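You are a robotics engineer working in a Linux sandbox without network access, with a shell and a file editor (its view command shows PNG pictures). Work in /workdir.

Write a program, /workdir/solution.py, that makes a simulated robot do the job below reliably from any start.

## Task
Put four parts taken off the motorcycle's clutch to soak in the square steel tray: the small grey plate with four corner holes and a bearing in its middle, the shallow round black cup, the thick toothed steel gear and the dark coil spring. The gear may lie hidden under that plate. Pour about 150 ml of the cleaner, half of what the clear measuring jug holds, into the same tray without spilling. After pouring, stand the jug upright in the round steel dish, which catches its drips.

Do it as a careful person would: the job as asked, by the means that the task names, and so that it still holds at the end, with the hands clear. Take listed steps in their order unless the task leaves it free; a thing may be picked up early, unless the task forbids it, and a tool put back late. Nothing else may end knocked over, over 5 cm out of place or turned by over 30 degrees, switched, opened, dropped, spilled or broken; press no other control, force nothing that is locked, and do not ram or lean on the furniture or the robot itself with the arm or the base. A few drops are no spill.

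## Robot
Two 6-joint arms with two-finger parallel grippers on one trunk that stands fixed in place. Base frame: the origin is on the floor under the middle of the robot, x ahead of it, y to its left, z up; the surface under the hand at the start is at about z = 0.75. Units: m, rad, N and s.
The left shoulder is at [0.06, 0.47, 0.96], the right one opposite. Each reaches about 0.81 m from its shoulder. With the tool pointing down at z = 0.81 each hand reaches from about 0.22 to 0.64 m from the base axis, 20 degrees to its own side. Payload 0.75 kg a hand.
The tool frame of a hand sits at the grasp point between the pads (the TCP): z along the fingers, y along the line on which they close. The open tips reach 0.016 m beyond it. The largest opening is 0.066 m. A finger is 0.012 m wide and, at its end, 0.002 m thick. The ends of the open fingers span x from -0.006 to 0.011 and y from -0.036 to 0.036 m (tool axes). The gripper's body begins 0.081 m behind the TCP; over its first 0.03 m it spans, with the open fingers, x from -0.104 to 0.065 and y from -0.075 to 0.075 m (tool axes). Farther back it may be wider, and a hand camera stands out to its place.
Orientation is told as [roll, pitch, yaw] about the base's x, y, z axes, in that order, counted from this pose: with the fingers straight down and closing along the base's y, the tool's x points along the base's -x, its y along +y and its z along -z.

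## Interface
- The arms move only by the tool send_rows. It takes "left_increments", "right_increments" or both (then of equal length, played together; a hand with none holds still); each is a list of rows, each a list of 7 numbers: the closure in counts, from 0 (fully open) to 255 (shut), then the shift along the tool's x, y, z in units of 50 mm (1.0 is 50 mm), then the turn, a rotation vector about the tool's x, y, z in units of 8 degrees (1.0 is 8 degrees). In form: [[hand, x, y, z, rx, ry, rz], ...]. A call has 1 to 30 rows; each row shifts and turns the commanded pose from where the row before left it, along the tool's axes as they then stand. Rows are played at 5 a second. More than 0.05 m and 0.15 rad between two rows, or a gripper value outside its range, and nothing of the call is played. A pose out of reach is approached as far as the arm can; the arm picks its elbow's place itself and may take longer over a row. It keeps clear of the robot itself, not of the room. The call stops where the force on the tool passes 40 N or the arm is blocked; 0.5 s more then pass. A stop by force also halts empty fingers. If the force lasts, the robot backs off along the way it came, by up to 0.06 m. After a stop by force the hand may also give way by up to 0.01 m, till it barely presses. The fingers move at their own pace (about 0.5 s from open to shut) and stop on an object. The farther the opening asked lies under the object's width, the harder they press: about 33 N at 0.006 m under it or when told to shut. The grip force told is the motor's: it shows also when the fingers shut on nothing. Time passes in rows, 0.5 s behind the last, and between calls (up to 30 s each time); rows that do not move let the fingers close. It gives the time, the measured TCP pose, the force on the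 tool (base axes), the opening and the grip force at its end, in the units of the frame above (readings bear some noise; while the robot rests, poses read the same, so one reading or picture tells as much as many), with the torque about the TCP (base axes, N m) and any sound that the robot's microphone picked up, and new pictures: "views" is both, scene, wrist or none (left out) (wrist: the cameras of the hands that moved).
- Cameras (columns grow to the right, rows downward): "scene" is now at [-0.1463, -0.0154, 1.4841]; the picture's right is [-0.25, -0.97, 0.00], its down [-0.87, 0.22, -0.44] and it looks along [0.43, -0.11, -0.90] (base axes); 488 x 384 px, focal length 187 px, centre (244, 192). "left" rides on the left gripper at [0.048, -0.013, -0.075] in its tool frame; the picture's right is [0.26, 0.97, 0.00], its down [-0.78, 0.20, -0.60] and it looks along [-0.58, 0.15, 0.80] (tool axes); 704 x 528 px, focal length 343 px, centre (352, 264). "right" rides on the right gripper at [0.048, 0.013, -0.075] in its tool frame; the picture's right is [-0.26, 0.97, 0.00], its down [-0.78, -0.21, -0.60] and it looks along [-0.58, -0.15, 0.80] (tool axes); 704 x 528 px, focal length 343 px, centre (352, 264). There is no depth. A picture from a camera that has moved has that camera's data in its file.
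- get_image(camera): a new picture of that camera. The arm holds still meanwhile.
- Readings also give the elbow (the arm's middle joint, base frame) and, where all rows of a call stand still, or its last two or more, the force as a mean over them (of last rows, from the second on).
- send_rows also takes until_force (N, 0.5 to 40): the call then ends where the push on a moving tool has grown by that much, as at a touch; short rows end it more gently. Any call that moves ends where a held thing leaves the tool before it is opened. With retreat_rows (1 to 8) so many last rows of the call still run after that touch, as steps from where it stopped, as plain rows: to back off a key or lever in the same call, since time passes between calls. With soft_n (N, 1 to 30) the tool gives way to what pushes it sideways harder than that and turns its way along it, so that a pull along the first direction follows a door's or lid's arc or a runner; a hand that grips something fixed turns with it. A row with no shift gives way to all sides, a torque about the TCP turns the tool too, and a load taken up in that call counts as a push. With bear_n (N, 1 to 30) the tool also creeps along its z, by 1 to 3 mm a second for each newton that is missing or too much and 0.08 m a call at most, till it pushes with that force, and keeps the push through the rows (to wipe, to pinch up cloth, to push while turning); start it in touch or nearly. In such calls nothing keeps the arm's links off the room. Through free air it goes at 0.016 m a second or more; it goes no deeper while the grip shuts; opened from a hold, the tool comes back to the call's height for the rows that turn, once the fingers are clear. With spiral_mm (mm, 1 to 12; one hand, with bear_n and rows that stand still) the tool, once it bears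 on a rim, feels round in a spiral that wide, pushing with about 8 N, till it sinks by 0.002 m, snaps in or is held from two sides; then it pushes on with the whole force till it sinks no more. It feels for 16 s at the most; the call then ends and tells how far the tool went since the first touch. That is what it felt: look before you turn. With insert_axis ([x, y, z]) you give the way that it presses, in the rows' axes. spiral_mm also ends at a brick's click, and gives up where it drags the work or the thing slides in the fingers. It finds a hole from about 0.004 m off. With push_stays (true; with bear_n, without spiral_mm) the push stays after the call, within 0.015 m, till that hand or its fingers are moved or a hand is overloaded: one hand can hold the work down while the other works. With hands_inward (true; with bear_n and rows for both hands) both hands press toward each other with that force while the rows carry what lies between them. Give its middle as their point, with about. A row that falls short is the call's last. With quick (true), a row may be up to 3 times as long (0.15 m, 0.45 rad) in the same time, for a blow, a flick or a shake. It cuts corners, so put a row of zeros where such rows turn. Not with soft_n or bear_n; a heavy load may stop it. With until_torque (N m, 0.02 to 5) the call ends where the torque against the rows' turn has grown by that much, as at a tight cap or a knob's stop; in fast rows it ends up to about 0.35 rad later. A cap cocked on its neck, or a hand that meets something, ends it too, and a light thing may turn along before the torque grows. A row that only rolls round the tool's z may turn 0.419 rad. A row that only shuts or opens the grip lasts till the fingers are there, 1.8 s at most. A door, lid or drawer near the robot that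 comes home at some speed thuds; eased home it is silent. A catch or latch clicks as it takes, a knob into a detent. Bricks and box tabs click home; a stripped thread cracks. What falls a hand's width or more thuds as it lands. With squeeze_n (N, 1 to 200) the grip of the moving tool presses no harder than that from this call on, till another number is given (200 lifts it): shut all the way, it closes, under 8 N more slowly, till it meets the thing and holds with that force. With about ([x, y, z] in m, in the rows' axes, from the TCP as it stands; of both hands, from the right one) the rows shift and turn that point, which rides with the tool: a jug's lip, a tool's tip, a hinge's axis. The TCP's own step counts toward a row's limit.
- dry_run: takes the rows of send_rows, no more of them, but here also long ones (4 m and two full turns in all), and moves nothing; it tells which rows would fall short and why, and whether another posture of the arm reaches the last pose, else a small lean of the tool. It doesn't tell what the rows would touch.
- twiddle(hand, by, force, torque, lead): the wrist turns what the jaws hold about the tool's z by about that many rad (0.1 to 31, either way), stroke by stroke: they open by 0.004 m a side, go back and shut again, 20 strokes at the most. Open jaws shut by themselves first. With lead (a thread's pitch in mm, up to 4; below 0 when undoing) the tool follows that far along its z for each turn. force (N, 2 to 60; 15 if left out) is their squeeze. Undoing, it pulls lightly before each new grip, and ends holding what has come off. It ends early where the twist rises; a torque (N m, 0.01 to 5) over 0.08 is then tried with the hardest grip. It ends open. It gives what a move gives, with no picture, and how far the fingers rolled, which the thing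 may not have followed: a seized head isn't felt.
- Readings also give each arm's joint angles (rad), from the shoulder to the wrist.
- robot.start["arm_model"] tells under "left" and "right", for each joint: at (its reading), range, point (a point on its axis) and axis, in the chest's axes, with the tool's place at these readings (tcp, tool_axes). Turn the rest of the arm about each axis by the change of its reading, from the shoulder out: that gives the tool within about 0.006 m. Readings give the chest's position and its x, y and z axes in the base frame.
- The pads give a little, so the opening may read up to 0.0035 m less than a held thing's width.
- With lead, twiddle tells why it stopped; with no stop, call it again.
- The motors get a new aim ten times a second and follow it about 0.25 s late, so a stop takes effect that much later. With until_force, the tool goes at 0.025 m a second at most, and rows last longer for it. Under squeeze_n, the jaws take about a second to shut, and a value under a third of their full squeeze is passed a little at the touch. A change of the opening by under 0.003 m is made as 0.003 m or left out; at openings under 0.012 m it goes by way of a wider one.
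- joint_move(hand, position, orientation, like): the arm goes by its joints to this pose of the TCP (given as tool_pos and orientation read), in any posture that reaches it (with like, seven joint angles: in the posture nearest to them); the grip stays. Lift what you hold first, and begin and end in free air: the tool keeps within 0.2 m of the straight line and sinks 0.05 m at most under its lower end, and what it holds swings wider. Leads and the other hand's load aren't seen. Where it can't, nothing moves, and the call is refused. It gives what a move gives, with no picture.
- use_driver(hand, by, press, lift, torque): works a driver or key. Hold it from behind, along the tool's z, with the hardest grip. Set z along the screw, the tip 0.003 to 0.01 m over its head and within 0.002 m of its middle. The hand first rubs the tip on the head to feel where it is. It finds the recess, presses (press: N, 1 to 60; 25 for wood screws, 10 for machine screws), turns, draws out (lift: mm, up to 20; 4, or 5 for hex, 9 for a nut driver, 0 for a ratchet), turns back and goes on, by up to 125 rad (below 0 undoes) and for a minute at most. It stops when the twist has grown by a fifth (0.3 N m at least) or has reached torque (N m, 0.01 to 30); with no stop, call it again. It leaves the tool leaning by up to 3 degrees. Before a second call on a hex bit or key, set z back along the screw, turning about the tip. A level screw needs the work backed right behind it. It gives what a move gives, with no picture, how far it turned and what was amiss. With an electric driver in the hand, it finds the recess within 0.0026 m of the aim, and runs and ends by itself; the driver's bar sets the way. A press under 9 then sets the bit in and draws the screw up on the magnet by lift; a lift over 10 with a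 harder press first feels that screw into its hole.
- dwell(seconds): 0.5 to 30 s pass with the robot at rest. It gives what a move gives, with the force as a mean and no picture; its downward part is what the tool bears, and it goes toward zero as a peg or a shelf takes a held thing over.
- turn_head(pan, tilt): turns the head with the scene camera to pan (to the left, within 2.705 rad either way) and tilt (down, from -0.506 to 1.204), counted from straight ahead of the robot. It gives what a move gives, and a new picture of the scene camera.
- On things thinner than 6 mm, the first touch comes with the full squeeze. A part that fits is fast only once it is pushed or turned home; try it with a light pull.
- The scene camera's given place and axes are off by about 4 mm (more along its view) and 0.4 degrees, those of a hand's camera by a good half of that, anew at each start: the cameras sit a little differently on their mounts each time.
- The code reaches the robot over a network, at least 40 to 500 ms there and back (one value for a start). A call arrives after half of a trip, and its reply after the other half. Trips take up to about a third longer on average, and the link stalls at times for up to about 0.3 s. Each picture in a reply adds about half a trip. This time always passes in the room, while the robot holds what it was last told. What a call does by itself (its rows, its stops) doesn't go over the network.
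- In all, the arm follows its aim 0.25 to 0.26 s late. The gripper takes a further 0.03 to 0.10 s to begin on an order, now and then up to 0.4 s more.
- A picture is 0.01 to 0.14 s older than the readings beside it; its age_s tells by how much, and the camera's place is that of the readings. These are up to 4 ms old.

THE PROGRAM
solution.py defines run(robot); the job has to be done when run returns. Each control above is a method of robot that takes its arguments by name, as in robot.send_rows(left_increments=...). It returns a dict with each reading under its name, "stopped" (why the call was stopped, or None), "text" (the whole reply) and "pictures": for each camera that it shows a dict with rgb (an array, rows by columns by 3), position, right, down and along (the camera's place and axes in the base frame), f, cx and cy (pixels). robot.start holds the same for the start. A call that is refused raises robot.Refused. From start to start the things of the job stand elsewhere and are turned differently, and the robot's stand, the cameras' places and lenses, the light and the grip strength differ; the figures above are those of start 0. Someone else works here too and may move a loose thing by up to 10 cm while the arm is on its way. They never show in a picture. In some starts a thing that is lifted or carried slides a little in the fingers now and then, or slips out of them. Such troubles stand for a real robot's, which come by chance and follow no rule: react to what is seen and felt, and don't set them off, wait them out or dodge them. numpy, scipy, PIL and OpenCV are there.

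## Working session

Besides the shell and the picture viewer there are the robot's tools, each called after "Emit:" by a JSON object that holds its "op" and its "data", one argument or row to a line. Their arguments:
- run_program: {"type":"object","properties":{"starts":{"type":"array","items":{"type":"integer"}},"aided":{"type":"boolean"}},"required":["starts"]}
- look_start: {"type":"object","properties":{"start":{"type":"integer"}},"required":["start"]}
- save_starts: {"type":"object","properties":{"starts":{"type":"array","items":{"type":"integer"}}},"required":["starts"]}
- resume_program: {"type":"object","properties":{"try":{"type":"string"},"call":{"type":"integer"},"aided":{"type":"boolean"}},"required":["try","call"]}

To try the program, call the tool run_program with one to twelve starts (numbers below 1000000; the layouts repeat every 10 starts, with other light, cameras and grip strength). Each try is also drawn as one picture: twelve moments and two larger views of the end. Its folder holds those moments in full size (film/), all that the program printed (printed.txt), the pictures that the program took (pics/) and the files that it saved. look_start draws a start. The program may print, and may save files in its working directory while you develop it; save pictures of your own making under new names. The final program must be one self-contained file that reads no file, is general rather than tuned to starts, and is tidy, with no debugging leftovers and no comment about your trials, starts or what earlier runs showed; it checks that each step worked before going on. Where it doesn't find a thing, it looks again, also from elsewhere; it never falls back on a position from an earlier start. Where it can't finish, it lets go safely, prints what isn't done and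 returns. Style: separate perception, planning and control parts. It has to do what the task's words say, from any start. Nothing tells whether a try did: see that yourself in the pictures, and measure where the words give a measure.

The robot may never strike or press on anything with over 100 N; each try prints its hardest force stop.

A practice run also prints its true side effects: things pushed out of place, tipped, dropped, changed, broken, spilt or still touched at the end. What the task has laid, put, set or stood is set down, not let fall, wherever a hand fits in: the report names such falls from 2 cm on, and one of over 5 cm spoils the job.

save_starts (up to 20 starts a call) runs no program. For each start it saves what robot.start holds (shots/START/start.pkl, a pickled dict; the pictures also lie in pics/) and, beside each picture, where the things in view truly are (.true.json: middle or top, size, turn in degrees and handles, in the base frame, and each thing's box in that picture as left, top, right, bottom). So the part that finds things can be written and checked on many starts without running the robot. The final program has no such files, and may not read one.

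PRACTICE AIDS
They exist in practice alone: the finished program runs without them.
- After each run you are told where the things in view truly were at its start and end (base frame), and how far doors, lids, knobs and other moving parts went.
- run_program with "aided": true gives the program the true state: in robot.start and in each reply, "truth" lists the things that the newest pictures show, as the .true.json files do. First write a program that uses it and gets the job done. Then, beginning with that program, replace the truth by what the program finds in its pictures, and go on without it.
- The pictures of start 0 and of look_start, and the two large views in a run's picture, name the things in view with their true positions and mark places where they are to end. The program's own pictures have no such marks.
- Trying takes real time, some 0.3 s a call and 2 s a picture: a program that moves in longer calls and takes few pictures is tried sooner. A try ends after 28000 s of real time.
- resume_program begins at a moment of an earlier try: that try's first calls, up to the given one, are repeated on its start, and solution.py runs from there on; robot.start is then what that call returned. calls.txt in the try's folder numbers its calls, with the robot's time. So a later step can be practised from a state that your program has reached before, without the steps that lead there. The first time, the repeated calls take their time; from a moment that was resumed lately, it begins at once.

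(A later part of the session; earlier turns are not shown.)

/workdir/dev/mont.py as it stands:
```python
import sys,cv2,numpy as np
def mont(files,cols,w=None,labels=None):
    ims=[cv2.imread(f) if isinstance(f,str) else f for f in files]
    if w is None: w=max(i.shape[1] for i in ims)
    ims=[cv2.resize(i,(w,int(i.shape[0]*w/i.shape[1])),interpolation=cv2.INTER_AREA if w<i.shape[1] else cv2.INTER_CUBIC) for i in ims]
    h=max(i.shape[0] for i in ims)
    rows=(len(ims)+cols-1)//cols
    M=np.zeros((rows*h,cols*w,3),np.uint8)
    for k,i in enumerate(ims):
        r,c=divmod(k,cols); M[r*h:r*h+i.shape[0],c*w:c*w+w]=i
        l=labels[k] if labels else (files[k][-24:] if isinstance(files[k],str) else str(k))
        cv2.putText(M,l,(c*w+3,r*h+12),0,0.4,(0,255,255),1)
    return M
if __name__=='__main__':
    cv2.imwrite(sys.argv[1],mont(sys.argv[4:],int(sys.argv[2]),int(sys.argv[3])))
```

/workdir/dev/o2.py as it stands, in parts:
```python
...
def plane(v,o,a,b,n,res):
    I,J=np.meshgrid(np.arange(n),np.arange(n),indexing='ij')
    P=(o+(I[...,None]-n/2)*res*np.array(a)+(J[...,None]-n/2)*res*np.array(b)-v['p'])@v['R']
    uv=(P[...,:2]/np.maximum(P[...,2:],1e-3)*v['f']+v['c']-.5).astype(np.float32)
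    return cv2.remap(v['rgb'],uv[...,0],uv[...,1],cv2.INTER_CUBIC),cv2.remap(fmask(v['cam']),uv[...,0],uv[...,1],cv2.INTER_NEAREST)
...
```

View /workdir/out/m.png

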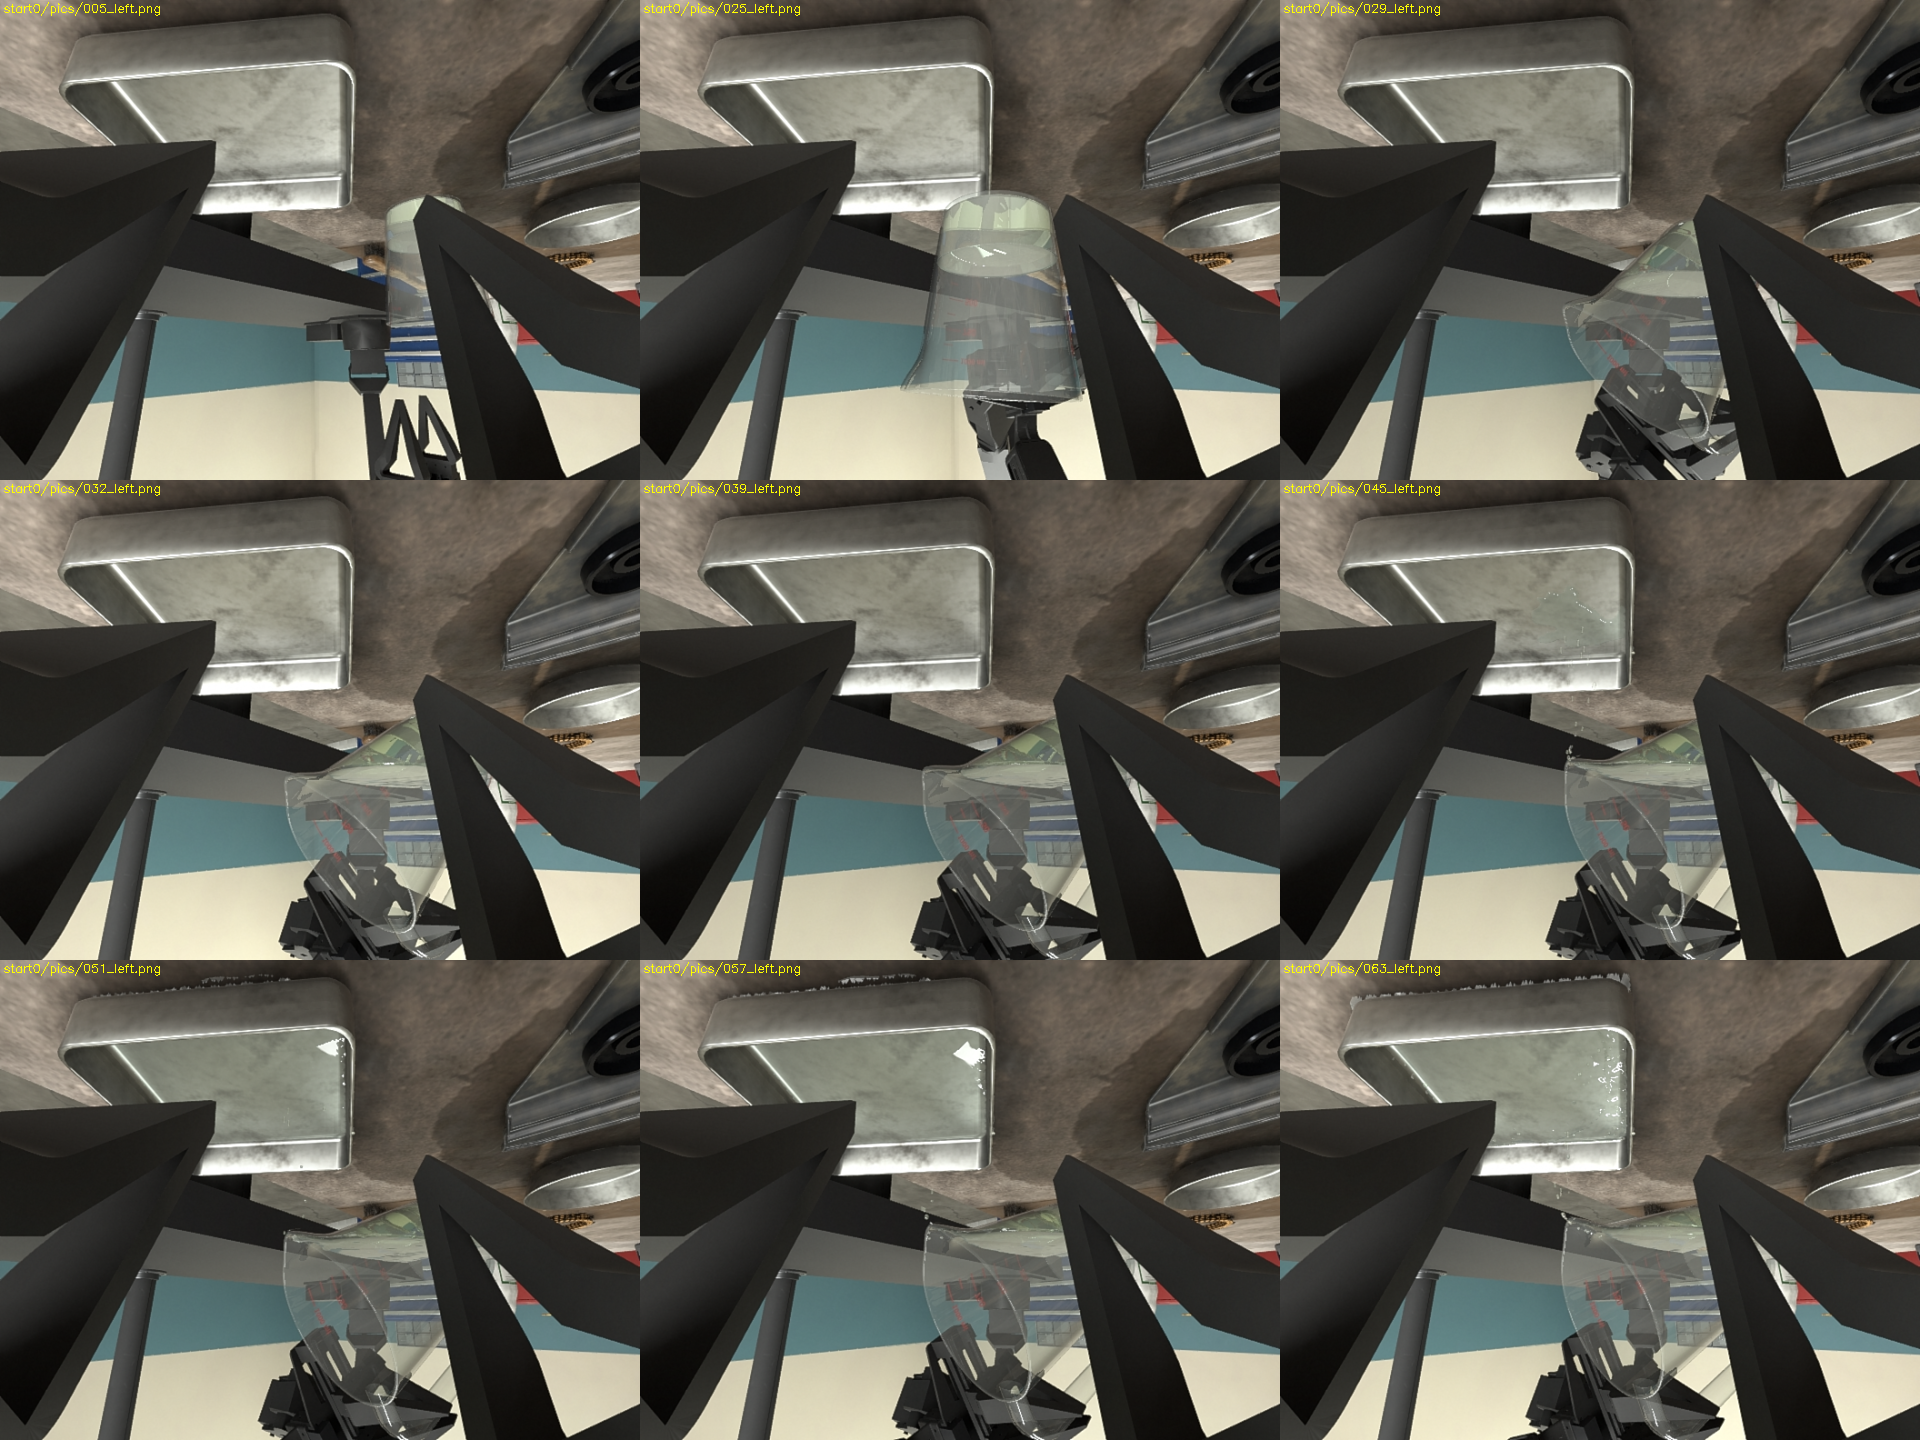

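View /workdir/out/m2.png

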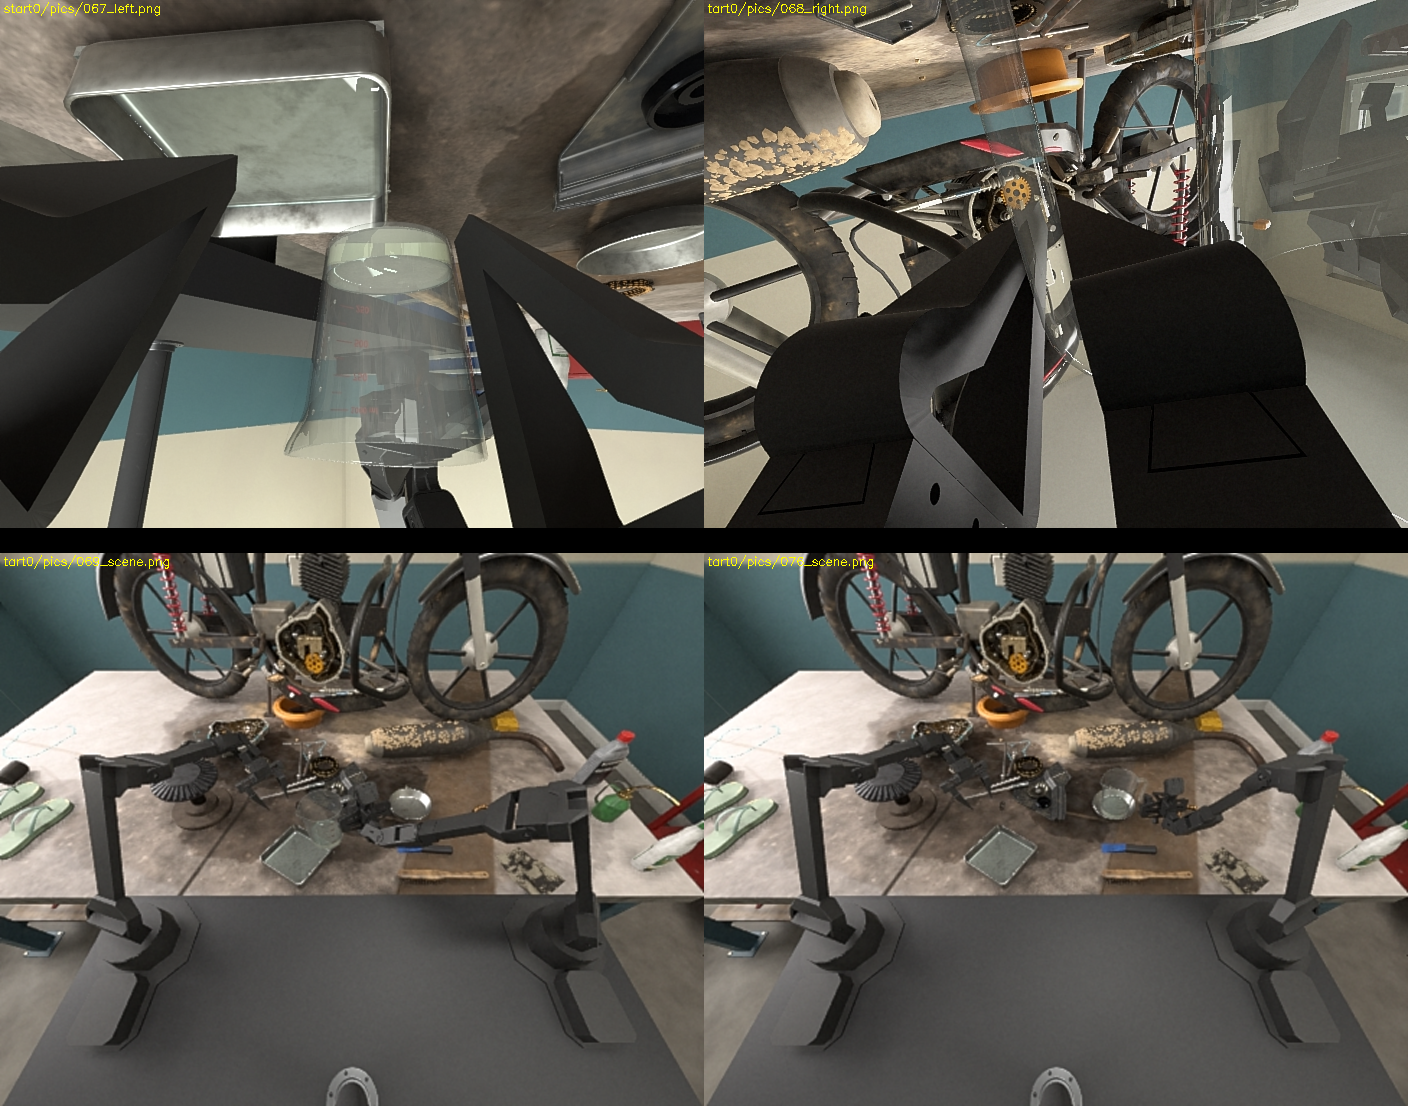

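```bash
cd /workdir; cat dev/sfm.py dev/ba.py dev/errfit.py dev/o2.py dev/o3.py; cat > dev/vol.py <<'E'
import numpy as np
def V(t,r0=.0475,r1=.057,zb=.003,H=.145,lip=.069,h=0):
    z=np.linspace(zb,H,600);r=r0+(r1-r0)*z/H
    # height along vertical: z cos t - x sin t < H cos t - lip sin t + h
    x0=(z*np.cos(t)-(H*np.cos(t)-lip*np.sin(t)+h))/np.sin(t)
    c=np.clip(x0/r,-1,1);A=r*r*(np.arccos(c)-c*np.sqrt(1-c*c))
    return np.trapezoid(A,z)*1e6
for d in range(50,76,1): print(d,[round(V(np.radians(d),lip=l)) for l in (.057,.063,.069)])
E
python dev/vol.py
```

```text
import sys,pickle;sys.path.insert(0,'dev')
from lib1 import *
from scipy.optimize import least_squares
from scipy.sparse import lil_matrix
def fmask(h):
    m=np.full((528,704),255,np.uint8)
    A=np.array([(0,160),(240,150),(243,195),(45,528),(0,528)]);B=np.array([(468,208),(704,335),(704,528),(508,528),(449,240)])
    if h=='right':
        A=np.array([(704,195),(452,164),(450,205),(628,528),(704,528)]);B=np.array([(243,216),(0,342),(0,528),(208,528),(260,246)])
    cv2.fillPoly(m,[A,B],0);return cv2.erode(m,np.ones((15,15)))
def views(L):
    V=[]
    for n,kw,r in L[1:]:
        for c,p in r.get('pictures',{}).items():
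            V.append(dict(cam=c,rgb=p['rgb'],p=np.array(p['position']),R=Rot.from_matrix(np.array([p['right'],p['down'],p['along']]).T).as_matrix(),f=p['f'],c=np.array([p['cx'],p['cy']]),st=kw['state'],qc=kw['qc'],truth=r.get('truth')))
    return V
def ground(v,uv,z=.75):
    d=np.c_[(uv-v['c']+.5)/v['f'],np.ones(len(uv))]@v['R'].T
    return v['p']+d*((z-v['p'][2])/np.minimum(d[:,2],-1e-3))[:,None]
def ortho(v,x0,y0,nx,ny,res,z=.75):
    X,Y=np.meshgrid(x0+res*np.arange(nx),y0+res*np.arange(ny),indexing='ij')
    P=(np.stack([X,Y,np.full_like(X,z)],-1)-v['p'])@v['R']
    uv=(P[...,:2]/np.maximum(P[...,2:],1e-3)*v['f']+v['c']-.5).astype(np.float32)
    im=cv2.remap(v['rgb'],uv[...,0],uv[...,1],cv2.INTER_LINEAR)
    m=fmask(v['cam']) if v['cam']!='scene' else np.full(v['rgb'].shape[:2],255,np.uint8)
    mk=cv2.remap(m,uv[...,0],uv[...,1],cv2.INTER_NEAREST)
    mk[np.linalg.norm(P,axis=-1)>(.6 if v['cam']!='scene' else 2)]=0
    return im,mk,uv
if __name__=='__main__':
    L=pickle.load(open(sys.argv[1]+'/log.pkl','rb'));V=[v for v in views(L) if v['cam']!='scene']
    sift=cv2.SIFT_create(2500,contrastThreshold=.012)
    for v in V:
        im,mk,uv=ortho(v,.05,-.6,900,1200,.001)
        g=cv2.cvtColor(im,cv2.COLOR_RGB2GRAY);g=(np.sqrt(g/255.)*255).astype(np.uint8)
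        k,d=sift.detectAndCompute(g,cv2.erode(mk,np.ones((9,9))))
        xy=np.array([a.pt for a in k]);v['xy']=xy;v['d']=d
        v['uv']=np.stack([cv2.remap(uv[...,i],xy[:,:1].astype(np.float32),xy[:,1:].astype(np.float32),cv2.INTER_LINEAR)[:,0] for i in (0,1)],1).astype(float)
    bf=cv2.BFMatcher();pairs=[]
    for i in range(len(V)):
        for j in range(i):
            a,b=V[i],V[j]
            D=np.linalg.norm(a['xy'][:,None]-b['xy'][None],axis=-1)<70
            ms=[m[0] for m in bf.knnMatch(a['d'],b['d'],2,mask=D.astype(np.uint8)) if len(m)==2 and m[0].distance<.7*m[1].distance and m[0].distance<230]
            if len(ms)<12: continue
            ia=np.array([m.queryIdx for m in ms]);ib=np.array([m.trainIdx for m in ms])
            H,inl=cv2.findHomography(a['xy'][ia],b['xy'][ib],cv2.RANSAC,1.5)
            if inl is None or inl.sum()<12: continue
            s=np.flatnonzero(inl)[:60];pairs.append((i,j,a['uv'][ia[s]],b['uv'][ib[s]]))
    print(len(V),len(pairs),np.bincount([p[0] for p in pairs]+[p[1] for p in pairs]))
    for v in V: v.pop('d')
    pickle.dump((V,pairs),open(sys.argv[1]+'/sfm.pkl','wb'))
import sys,pickle;sys.path.insert(0,'dev')
from sfm import *
V,pairs=pickle.load(open(sys.argv[1]+'/sfm.pkl','rb'))
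I=np.concatenate([[p[0]]*len(p[2]) for p in pairs]);J=np.concatenate([[p[1]]*len(p[2]) for p in pairs])
A=np.concatenate([p[2] for p in pairs]);B=np.concatenate([p[3] for p in pairs])
f=V[0]['f'];c=V[0]['c']
a=np.c_[(A-c+.5)/f,np.ones(len(A))];b=np.c_[(B-c+.5)/f,np.ones(len(A))]
P0=np.array([v['p'] for v in V]);RR0=np.array([v['R'] for v in V]);n=len(V)
def res(x):
    x=x.reshape(n,6);P=P0+x[:,:3]*.001;R=Rot.from_rotvec(np.radians(x[:,3:])).as_matrix()@RR0
    da=np.einsum('nij,nj->ni',R[I],a);db=np.einsum('nij,nj->ni',R[J],b)
    ta=(.75-P[I,2])/da[:,2];tb=(.75-P[J,2])/db[:,2]
    e=((P[I]+da*ta[:,None])-(P[J]+db*tb[:,None]))[:,:2]/(ta+tb)[:,None]*2*f
    return e
def solve():
    x=np.zeros((n,6))
    for it,s in enumerate([30,20,10,5,3,2,1.5,1,1,.7,.7,.7,.7,.7]):
        e=res(x);w=1/(1+(e**2).sum(1)/s**2)**2
        H=np.zeros((n*6,n*6));g=np.zeros(n*6)
        Ja=np.zeros((len(e),2,6));Jb=Ja.copy()
        for k in range(6):
            for bit in range(6):
              for val in (0,1):
                sel=((np.arange(n)>>bit)&1)==val
                d=np.zeros((n,6));d[sel,k]=1e-3;de=(res(x+d)-e)/1e-3
                m=sel[I]&~sel[J];Ja[m,:,k]=de[m];m=sel[J]&~sel[I];Jb[m,:,k]=de[m]
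        import scipy.sparse as sp
        rows=np.repeat(np.arange(len(e)*2),12);cols=np.repeat(np.c_[I[:,None]*6+np.arange(6),J[:,None]*6+np.arange(6)],2,0).ravel()
        M=sp.csr_matrix((np.concatenate([Ja,Jb],2).ravel(),(rows,cols)),shape=(len(e)*2,n*6))
        W=sp.diags(np.repeat(w,2));pr=np.tile([1/8**2]*3+[1/3**2]*3,n)
        x=x-np.linalg.solve((M.T@W@M).toarray()+np.diag(pr),M.T@W@e.ravel()+pr*x.ravel()).reshape(n,6)
    print('inl',(np.linalg.norm(res(x),axis=1)<1).mean())
    return x
x=solve()
for v,d in zip(V,x):
    v['p_read'],v['R_read']=v['p'],v['R']
    v['p']=v['p']+d[:3]*.001;v['R']=expm(np.radians(d[3:]))@v['R']
pickle.dump(V,open(sys.argv[1]+'/ba.pkl','wb'))
import sys,pickle;sys.path.insert(0,'dev')
from sfm import *
def torque(h,q):
    # gravity torques, rough
    def U(q):
        s=SG[h];B=Rz(s*q[0])@Ry(q[1]);C=B@Ry(q[2]-np.pi/2);D=C@Rx(s*q[3])@Ry(q[4])@Rx(s*q[5])
        e=B@[.06,0,.3];w=e+C@[.3,0,0]
        return 9.81*(.79*(B@[.02,0,.21])[2]+.32*(e+C@[.1,0,0])[2]+.41*(e+C@[.25,0,0])[2]+.11*(w+D@[.047,0,0])[2]+.6*(w+D@[.11,0,.01])[2])
    return np.array([-(U(q+1e-4*np.eye(6)[i])-U(q))/1e-4 for i in range(6)])
if __name__=='__main__':
  for run in sys.argv[1:]:
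    V=pickle.load(open(run+'/ba.pkl','rb'))
    for h in SH:
        W=[v for v in V if v['cam']==h]
        Q=[q6(v['st'],h) for v in W];TQ=[torque(h,q) for q in Q];DQ=[np.sign(v['qc'][h]-q) for v,q in zip(W,Q)]
        def res(x,use):
            out=[]
            x=x*use
            for v,q,tq,dq in zip(W,Q,TQ,DQ):
                p0,R0_=FK(h,q);p1,R1=FK(h,q+np.radians(x[:6]+x[12:18]*tq+x[18:24]*np.tanh(tq/.02)+x[27:33]*dq))
                pc=R0_.T@(v['p_read']-p0);Rc=R0_.T@v['R_read']
                p=p1+R1@(pc+x[6:9]*1e-3)+x[24:27]*1e-3;R=R1@expm(np.radians(x[9:12]))@Rc
                out+=list((p-v['p'])*1e3)+list(np.degrees(logm(R@v['R'].T))*5)
            return np.r_[out,x*.05]
        for name,idx in [('joint+cam',range(12)),('+shift',list(range(12))+[24,25,26]),('+sag',list(range(18))+[24,25,26]),('+backlash',range(27)),('+dir',range(33))]:
            use=np.zeros(33);use[list(idx)]=1
            s=least_squares(res,np.zeros(33),args=(use,),loss='soft_l1');e=s.fun[:-33].reshape(-1,6)
            print(run,h,name,'rms mm',np.round(np.sqrt((e[:,:3]**2).mean()),2),'deg',np.round(np.sqrt((e[:,3:]**2).mean())/5,2),np.round(s.x[use>0],1))
import sys,pickle;sys.path.insert(0,'dev')
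from sfm import *
from mont import mont
def plane(v,o,a,b,n,res):
    I,J=np.meshgrid(np.arange(n),np.arange(n),indexing='ij')
    P=(o+(I[...,None]-n/2)*res*np.array(a)+(J[...,None]-n/2)*res*np.array(b)-v['p'])@v['R']
    uv=(P[...,:2]/np.maximum(P[...,2:],1e-3)*v['f']+v['c']-.5).astype(np.float32)
    return cv2.remap(v['rgb'],uv[...,0],uv[...,1],cv2.INTER_CUBIC),cv2.remap(fmask(v['cam']),uv[...,0],uv[...,1],cv2.INTER_NEAREST)
if __name__=='__main__':
  ims=[];lab=[];C=[];C2=[]
  for run,c,yaw in (('runs/005_start0',(.389,-.1),-90),('runs/005_start2',(.288,-.021),101)):
    V=pickle.load(open(run+'/ba.pkl','rb'));u=np.array([np.cos(np.radians(yaw)),np.sin(np.radians(yaw)),0]);w=np.cross([0,0,1],u)
    for i,v in enumerate(V):
        o=np.r_[c,.895];d=v['p']-o
        im,mk=plane(v,o,-w,u,400,.0005)
        if (mk>0).mean()>.6: C.append((np.linalg.norm(d),run[-1]+f' {i}',im))
        o=np.r_[c,.825];d=v['p']-o
        im,mk=plane(v,o,[0,0,-1],u,400,.0005)
        if (mk>0).mean()>.6: C2.append((-abs(d@w)/np.linalg.norm(d),run[-1]+f' {i}',im))
  for CC in (C,C2):
    for d,i,im in sorted(CC,key=lambda c:c[0])[:8 if CC is C else 4]:
        im=np.ascontiguousarray(im[...,::-1])
        for k in range(0,400,20): im[k,:6]=im[-6:,k]=(0,255,255)
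        ims.append(im);lab.append(f'{i} d{d:.2f}')
  cv2.imwrite('out/m.png',mont(ims,4,400,lab))
import sys,pickle;sys.path.insert(0,'dev')
from o2 import *
CAL={'left':(np.radians([-.1,-.1,.1,.5,-.1,-.7]),np.array([-1.8,1.4,3.2])*1e-3,np.radians([0,-.2,0.1])),'right':(np.radians([.1,-.1,.1,-.3,.8,-.4]),np.array([3.8,-.2,-2.])*1e-3,np.radians([.2,-.2,0]))}
def true_tool(st,h):
    q=q6(st,h);p0,R0_=FK(h,q);p1,R1=FK(h,q+CAL[h][0]);p=np.array(st[h+'_tool_pos']);R=rpy2R(st[h+'_orientation'])
    return p+p1-p0,R1@R0_.T@R
def cal(v):
    h=v['cam'];p=np.array(v['st'][h+'_tool_pos']);R=rpy2R(v['st'][h+'_orientation']);p1,R1=true_tool(v['st'],h)
    v['p']=p1+R1@(R.T@(v['p']-p)+CAL[h][1]);v['R']=R1@expm(CAL[h][2])@R.T@v['R'];return v
def grid(im,res,n,lab=None):
    im=np.ascontiguousarray((255*(im[...,::-1]/255.)**.7).astype(np.uint8));s=int(round(.01/res))
    for k in range(n//2%s,n,s):
        c=(0,0,255) if k==n//2 else (0,255,255)
        im[k,::s//2 if k==n//2 else s]=c;im[k,:6]=im[-6:,k]=c
    return im
if __name__=='__main__':
    V=[cal(v) for v in views(pickle.load(open('runs/006_start0/log.pkl','rb'))) if v['cam']!='scene']
    print(len(V));ims=[]
    for v in V[:6]:
        o=np.array([.389,-.0845,.825]);d=v['p']-o;d[2]=0;d/=np.linalg.norm(d)
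        ims.append(grid(plane(v,o,[0,0,-1],np.cross([0,0,1],d),500,.0004)[0],.0004,500))
    for v in V[6:9]:
        p,R=true_tool(v['st'],'left');a=R[:,0] if abs(R[0,0])>.7 else R[:,1]
        ims.append(grid(plane(v,p-R[:,2]*.06+(R[:,1]*np.sign(R[:,1]@(v['p']-p))*.04 if abs(R[0,0])>.7 else 0),R[:,2],a,500,.0005)[0],.0005,500))
    cv2.imwrite('out/m.png',mont(ims,3,500))
50 [606, 544, 483]
51 [587, 523, 460]
52 [566, 500, 436]
53 [545, 477, 412]
54 [522, 454, 388]
55 [500, 430, 365]
56 [477, 407, 342]
57 [454, 384, 319]
58 [432, 362, 297]
59 [409, 339, 276]
60 [387, 318, 255]
61 [365, 296, 235]
62 [344, 276, 215]
63 [323, 256, 196]
64 [303, 236, 178]
65 [282, 217, 161]
66 [263, 198, 144]
67 [244, 181, 128]
68 [225, 163, 113]
69 [207, 147, 98]
70 [189, 131, 84]
71 [172, 115, 71]
72 [156, 101, 59]
73 [140, 87, 48]
74 [124, 74, 38]
75 [110, 62, 29]
```

```bash
cd /workdir; python - <<'E'
import cv2,numpy as np
P='runs/009_start0/pics/'
ims=[]
for n in ['025','067','045','063']:
    im=cv2.imread(P+n+'_left.png')[190:490,250:520]
    ims.append(cv2.resize(im[::-1,::-1],None,fx=3,fy=3,interpolation=cv2.INTER_CUBIC))
cv2.imwrite('out/m.png',np.vstack([np.hstack(ims[:2]),np.hstack(ims[2:])]))
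E
```

```text
(no output)
```

View /workdir/out/m.png

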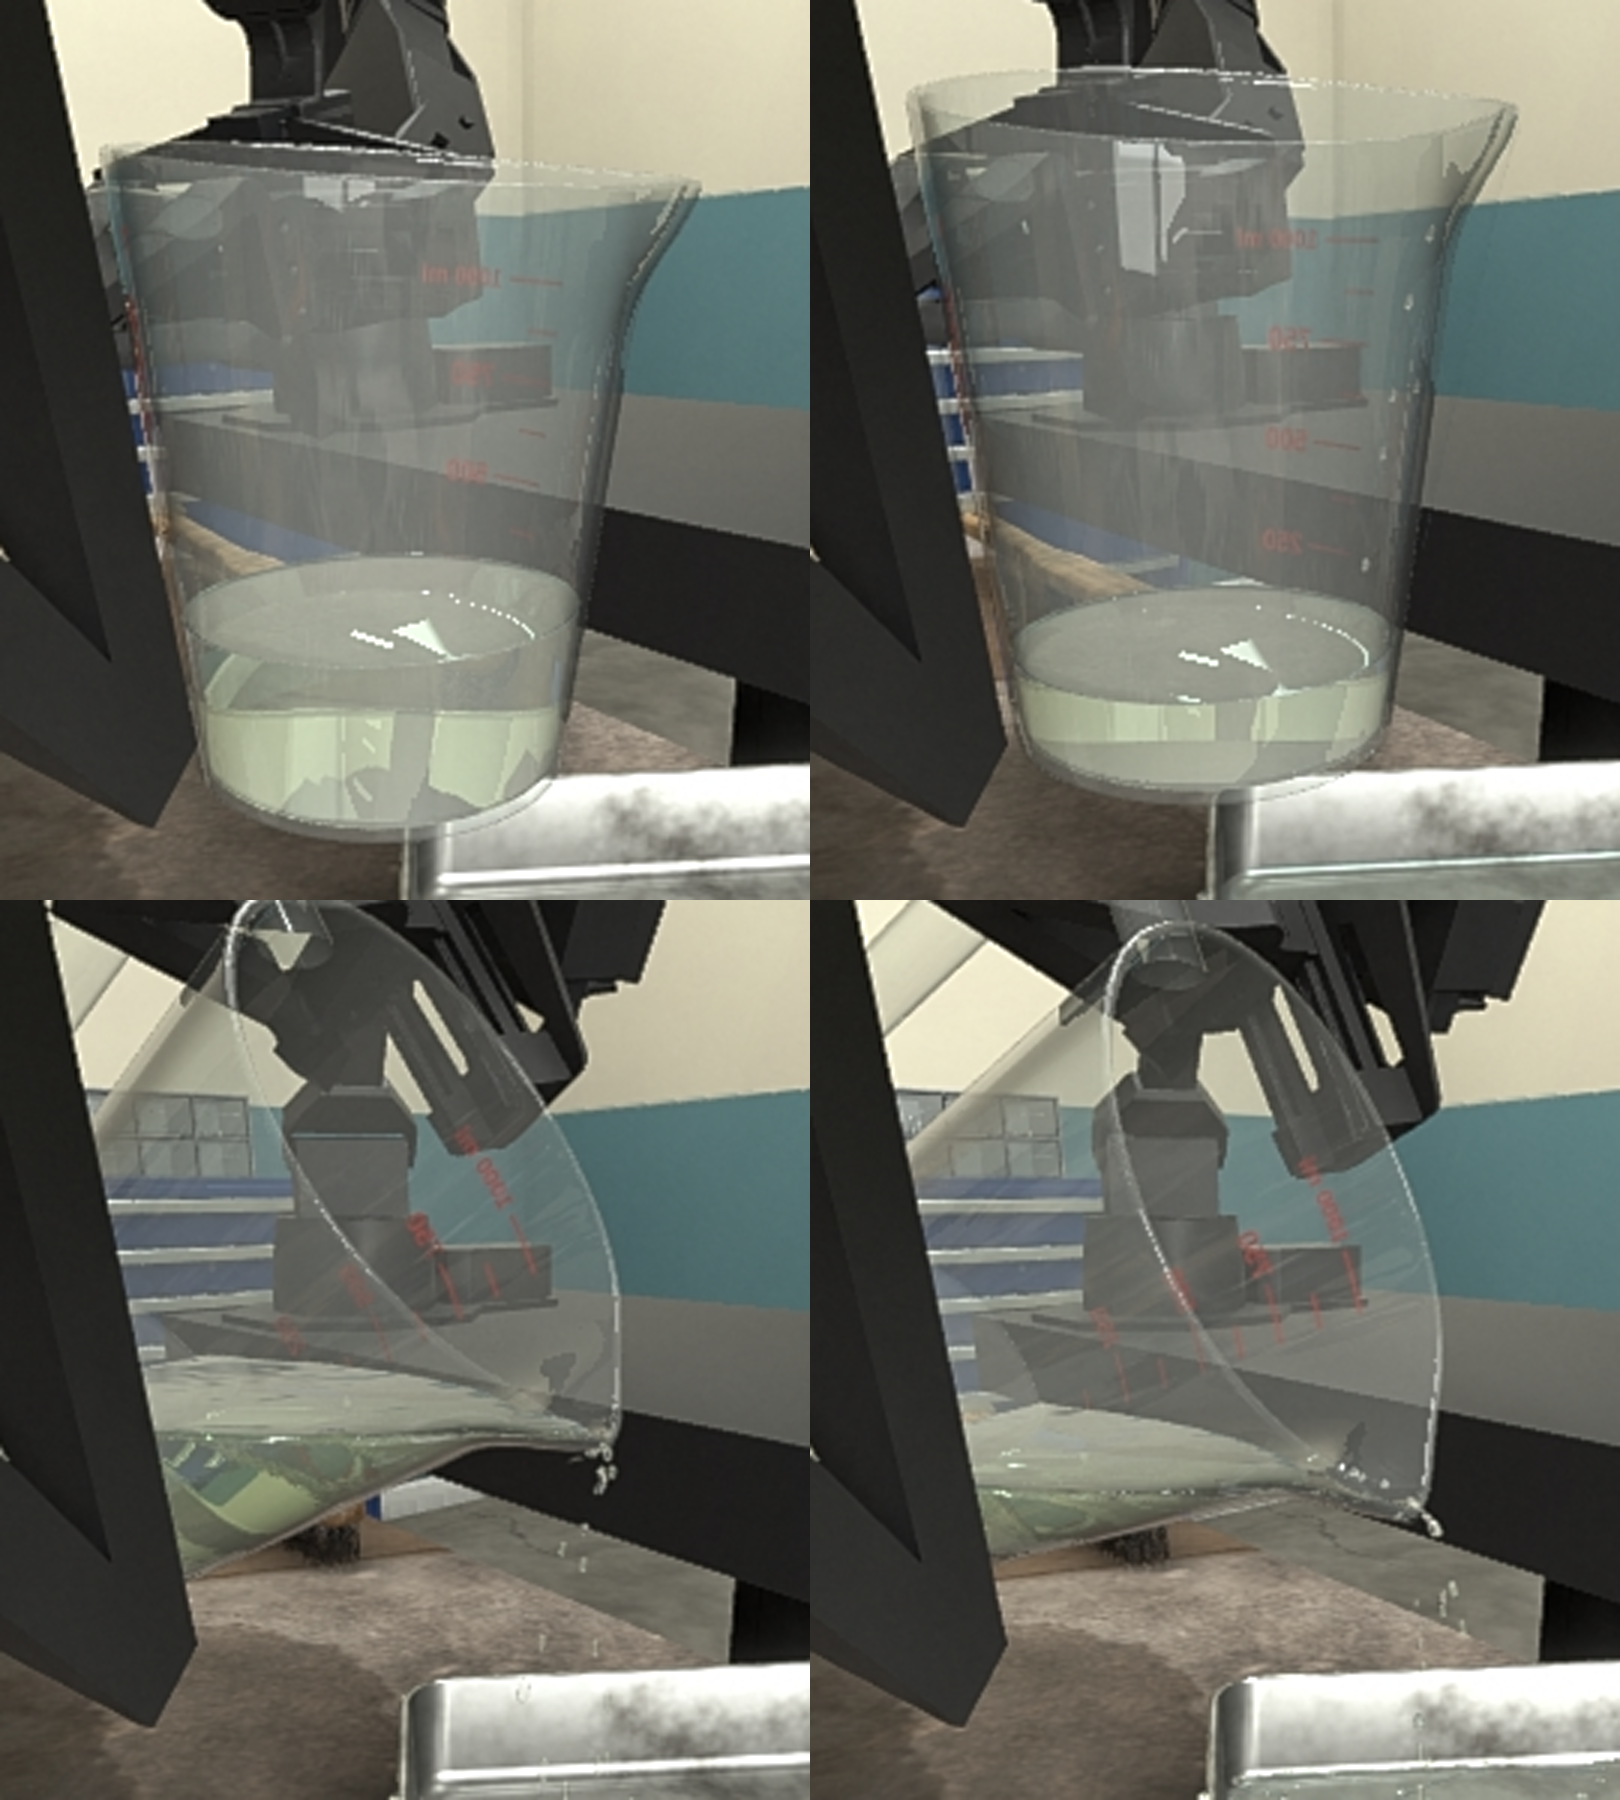

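```bash
cd /workdir; ls shots/0 shots/0/pics; python - <<'E'
import json,glob
seen={}
for f in glob.glob('shots/0/pics/*.true.json'):
    d=json.load(open(f))
    for t in (d if isinstance(d,list) else d.get('things',d)):
        seen[t['name']]=t
for k,t in seen.items(): print(k,{a:b for a,b in t.items() if a not in('name','box')})
E
cat > dev/o4.py <<'E'
import sys,pickle;sys.path.insert(0,'dev')
from o2 import *
V=pickle.load(open('runs/005_start0/ba.pkl','rb'))
o=np.array([.61,.09,.768]);C=[]
for i,v in enumerate(V):
    im,mk=plane(v,o,[-1,0,0],[0,-1,0],600,.0005)
    d=v['p']-o
    if (mk>0).mean()>.7: C.append((np.linalg.norm(d),i,im,d,v['cam']))
C.sort(key=lambda c:c[0])
cv2.imwrite('out/m.png',mont([(255*(c[2][...,::-1]/255.)**.7).astype(np.uint8) for c in C[:6]],3,600,[f'{c[1]} {c[4]} {np.round(c[3],2)}' for c in C[:6]]))
E
python dev/o4.py
```

```text
shots/0:
pics
start.pkl

shots/0/pics:
000_left.json
000_left.png
000_left.true.json
000_right.json
000_right.png
000_right.true.json
000_scene.json
000_scene.png
000_scene.true.json
clutch lifter plate {'centre': [0.632, 0.066, 0.774], 'size': [0.068, 0.068, 0.012], 'yaw': -112.0, 'tilt': 0, 'foot_top_z': [0.768, 0.78]}
steel soaking tray {'centre': [0.343, 0.172, 0.77], 'size': [0.17, 0.17, 0.04], 'yaw': -124.0, 'tilt': 0, 'foot_top_z': [0.75, 0.79]}
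oil spinner cup {'centre': [0.585, 0.044, 0.76], 'size': [0.056, 0.056, 0.015], 'yaw': -90.0, 'tilt': 0, 'foot_top_z': [0.753, 0.768]}
primary drive gear {'centre': [0.639, 0.079, 0.76], 'size': [0.058, 0.057, 0.015], 'yaw': -90.0, 'tilt': 0, 'foot_top_z': [0.753, 0.768]}
used clutch spring {'centre': [0.572, 0.2, 0.759], 'size': [0.018, 0.018, 0.034], 'yaw': -90.0, 'tilt': 90, 'foot_top_z': [0.748, 0.77]}
measuring jug {'centre': [0.389, -0.1, 0.822], 'size': [0.173, 0.12, 0.145], 'yaw': -90.0, 'tilt': 0, 'foot_top_z': [0.75, 0.895], 'handles': [[0.389, -0.18, 0.83]]}
steel bolt dish {'centre': [0.562, -0.216, 0.766], 'size': [0.156, 0.152, 0.031], 'yaw': -173.0, 'tilt': 0, 'foot_top_z': [0.75, 0.781]}
wire brush {'centre': [0.265, -0.27, 0.77], 'size': [0.266, 0.03, 0.04], 'yaw': 88.0, 'tilt': 0, 'foot_top_z': [0.75, 0.79], 'handles': [[0.262, -0.346, 0.783]]}
blue plastic scraper {'centre': [0.374, -0.244, 0.761], 'size': [0.178, 0.032, 0.022], 'yaw': 85.0, 'tilt': 0, 'foot_top_z': [0.75, 0.772]}
black side panel {'centre': [0.653, 0.051, 0.762], 'size': [0.231, 0.329, 0.024], 'yaw': -90.0, 'tilt': 0, 'foot_top_z': [0.75, 0.774]}
clutch flange bolt {'centre': [0.683, 0.045, 0.757], 'size': [0.012, 0.01, 0.032], 'yaw': 64.0, 'tilt': 85, 'foot_top_z': [0.748, 0.767]}
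socket extension bar {'centre': [0.644, 0.252, 0.763], 'size': [0.236, 0.087, 0.027], 'yaw': -90.0, 'tilt': 1, 'foot_top_z': [0.748, 0.779]}
small washer {'centre': [0.683, -0.225, 0.751], 'size': [0.012, 0.012, 0.002], 'yaw': -90.0, 'tilt': 0, 'foot_top_z': [0.75, 0.752]}
```

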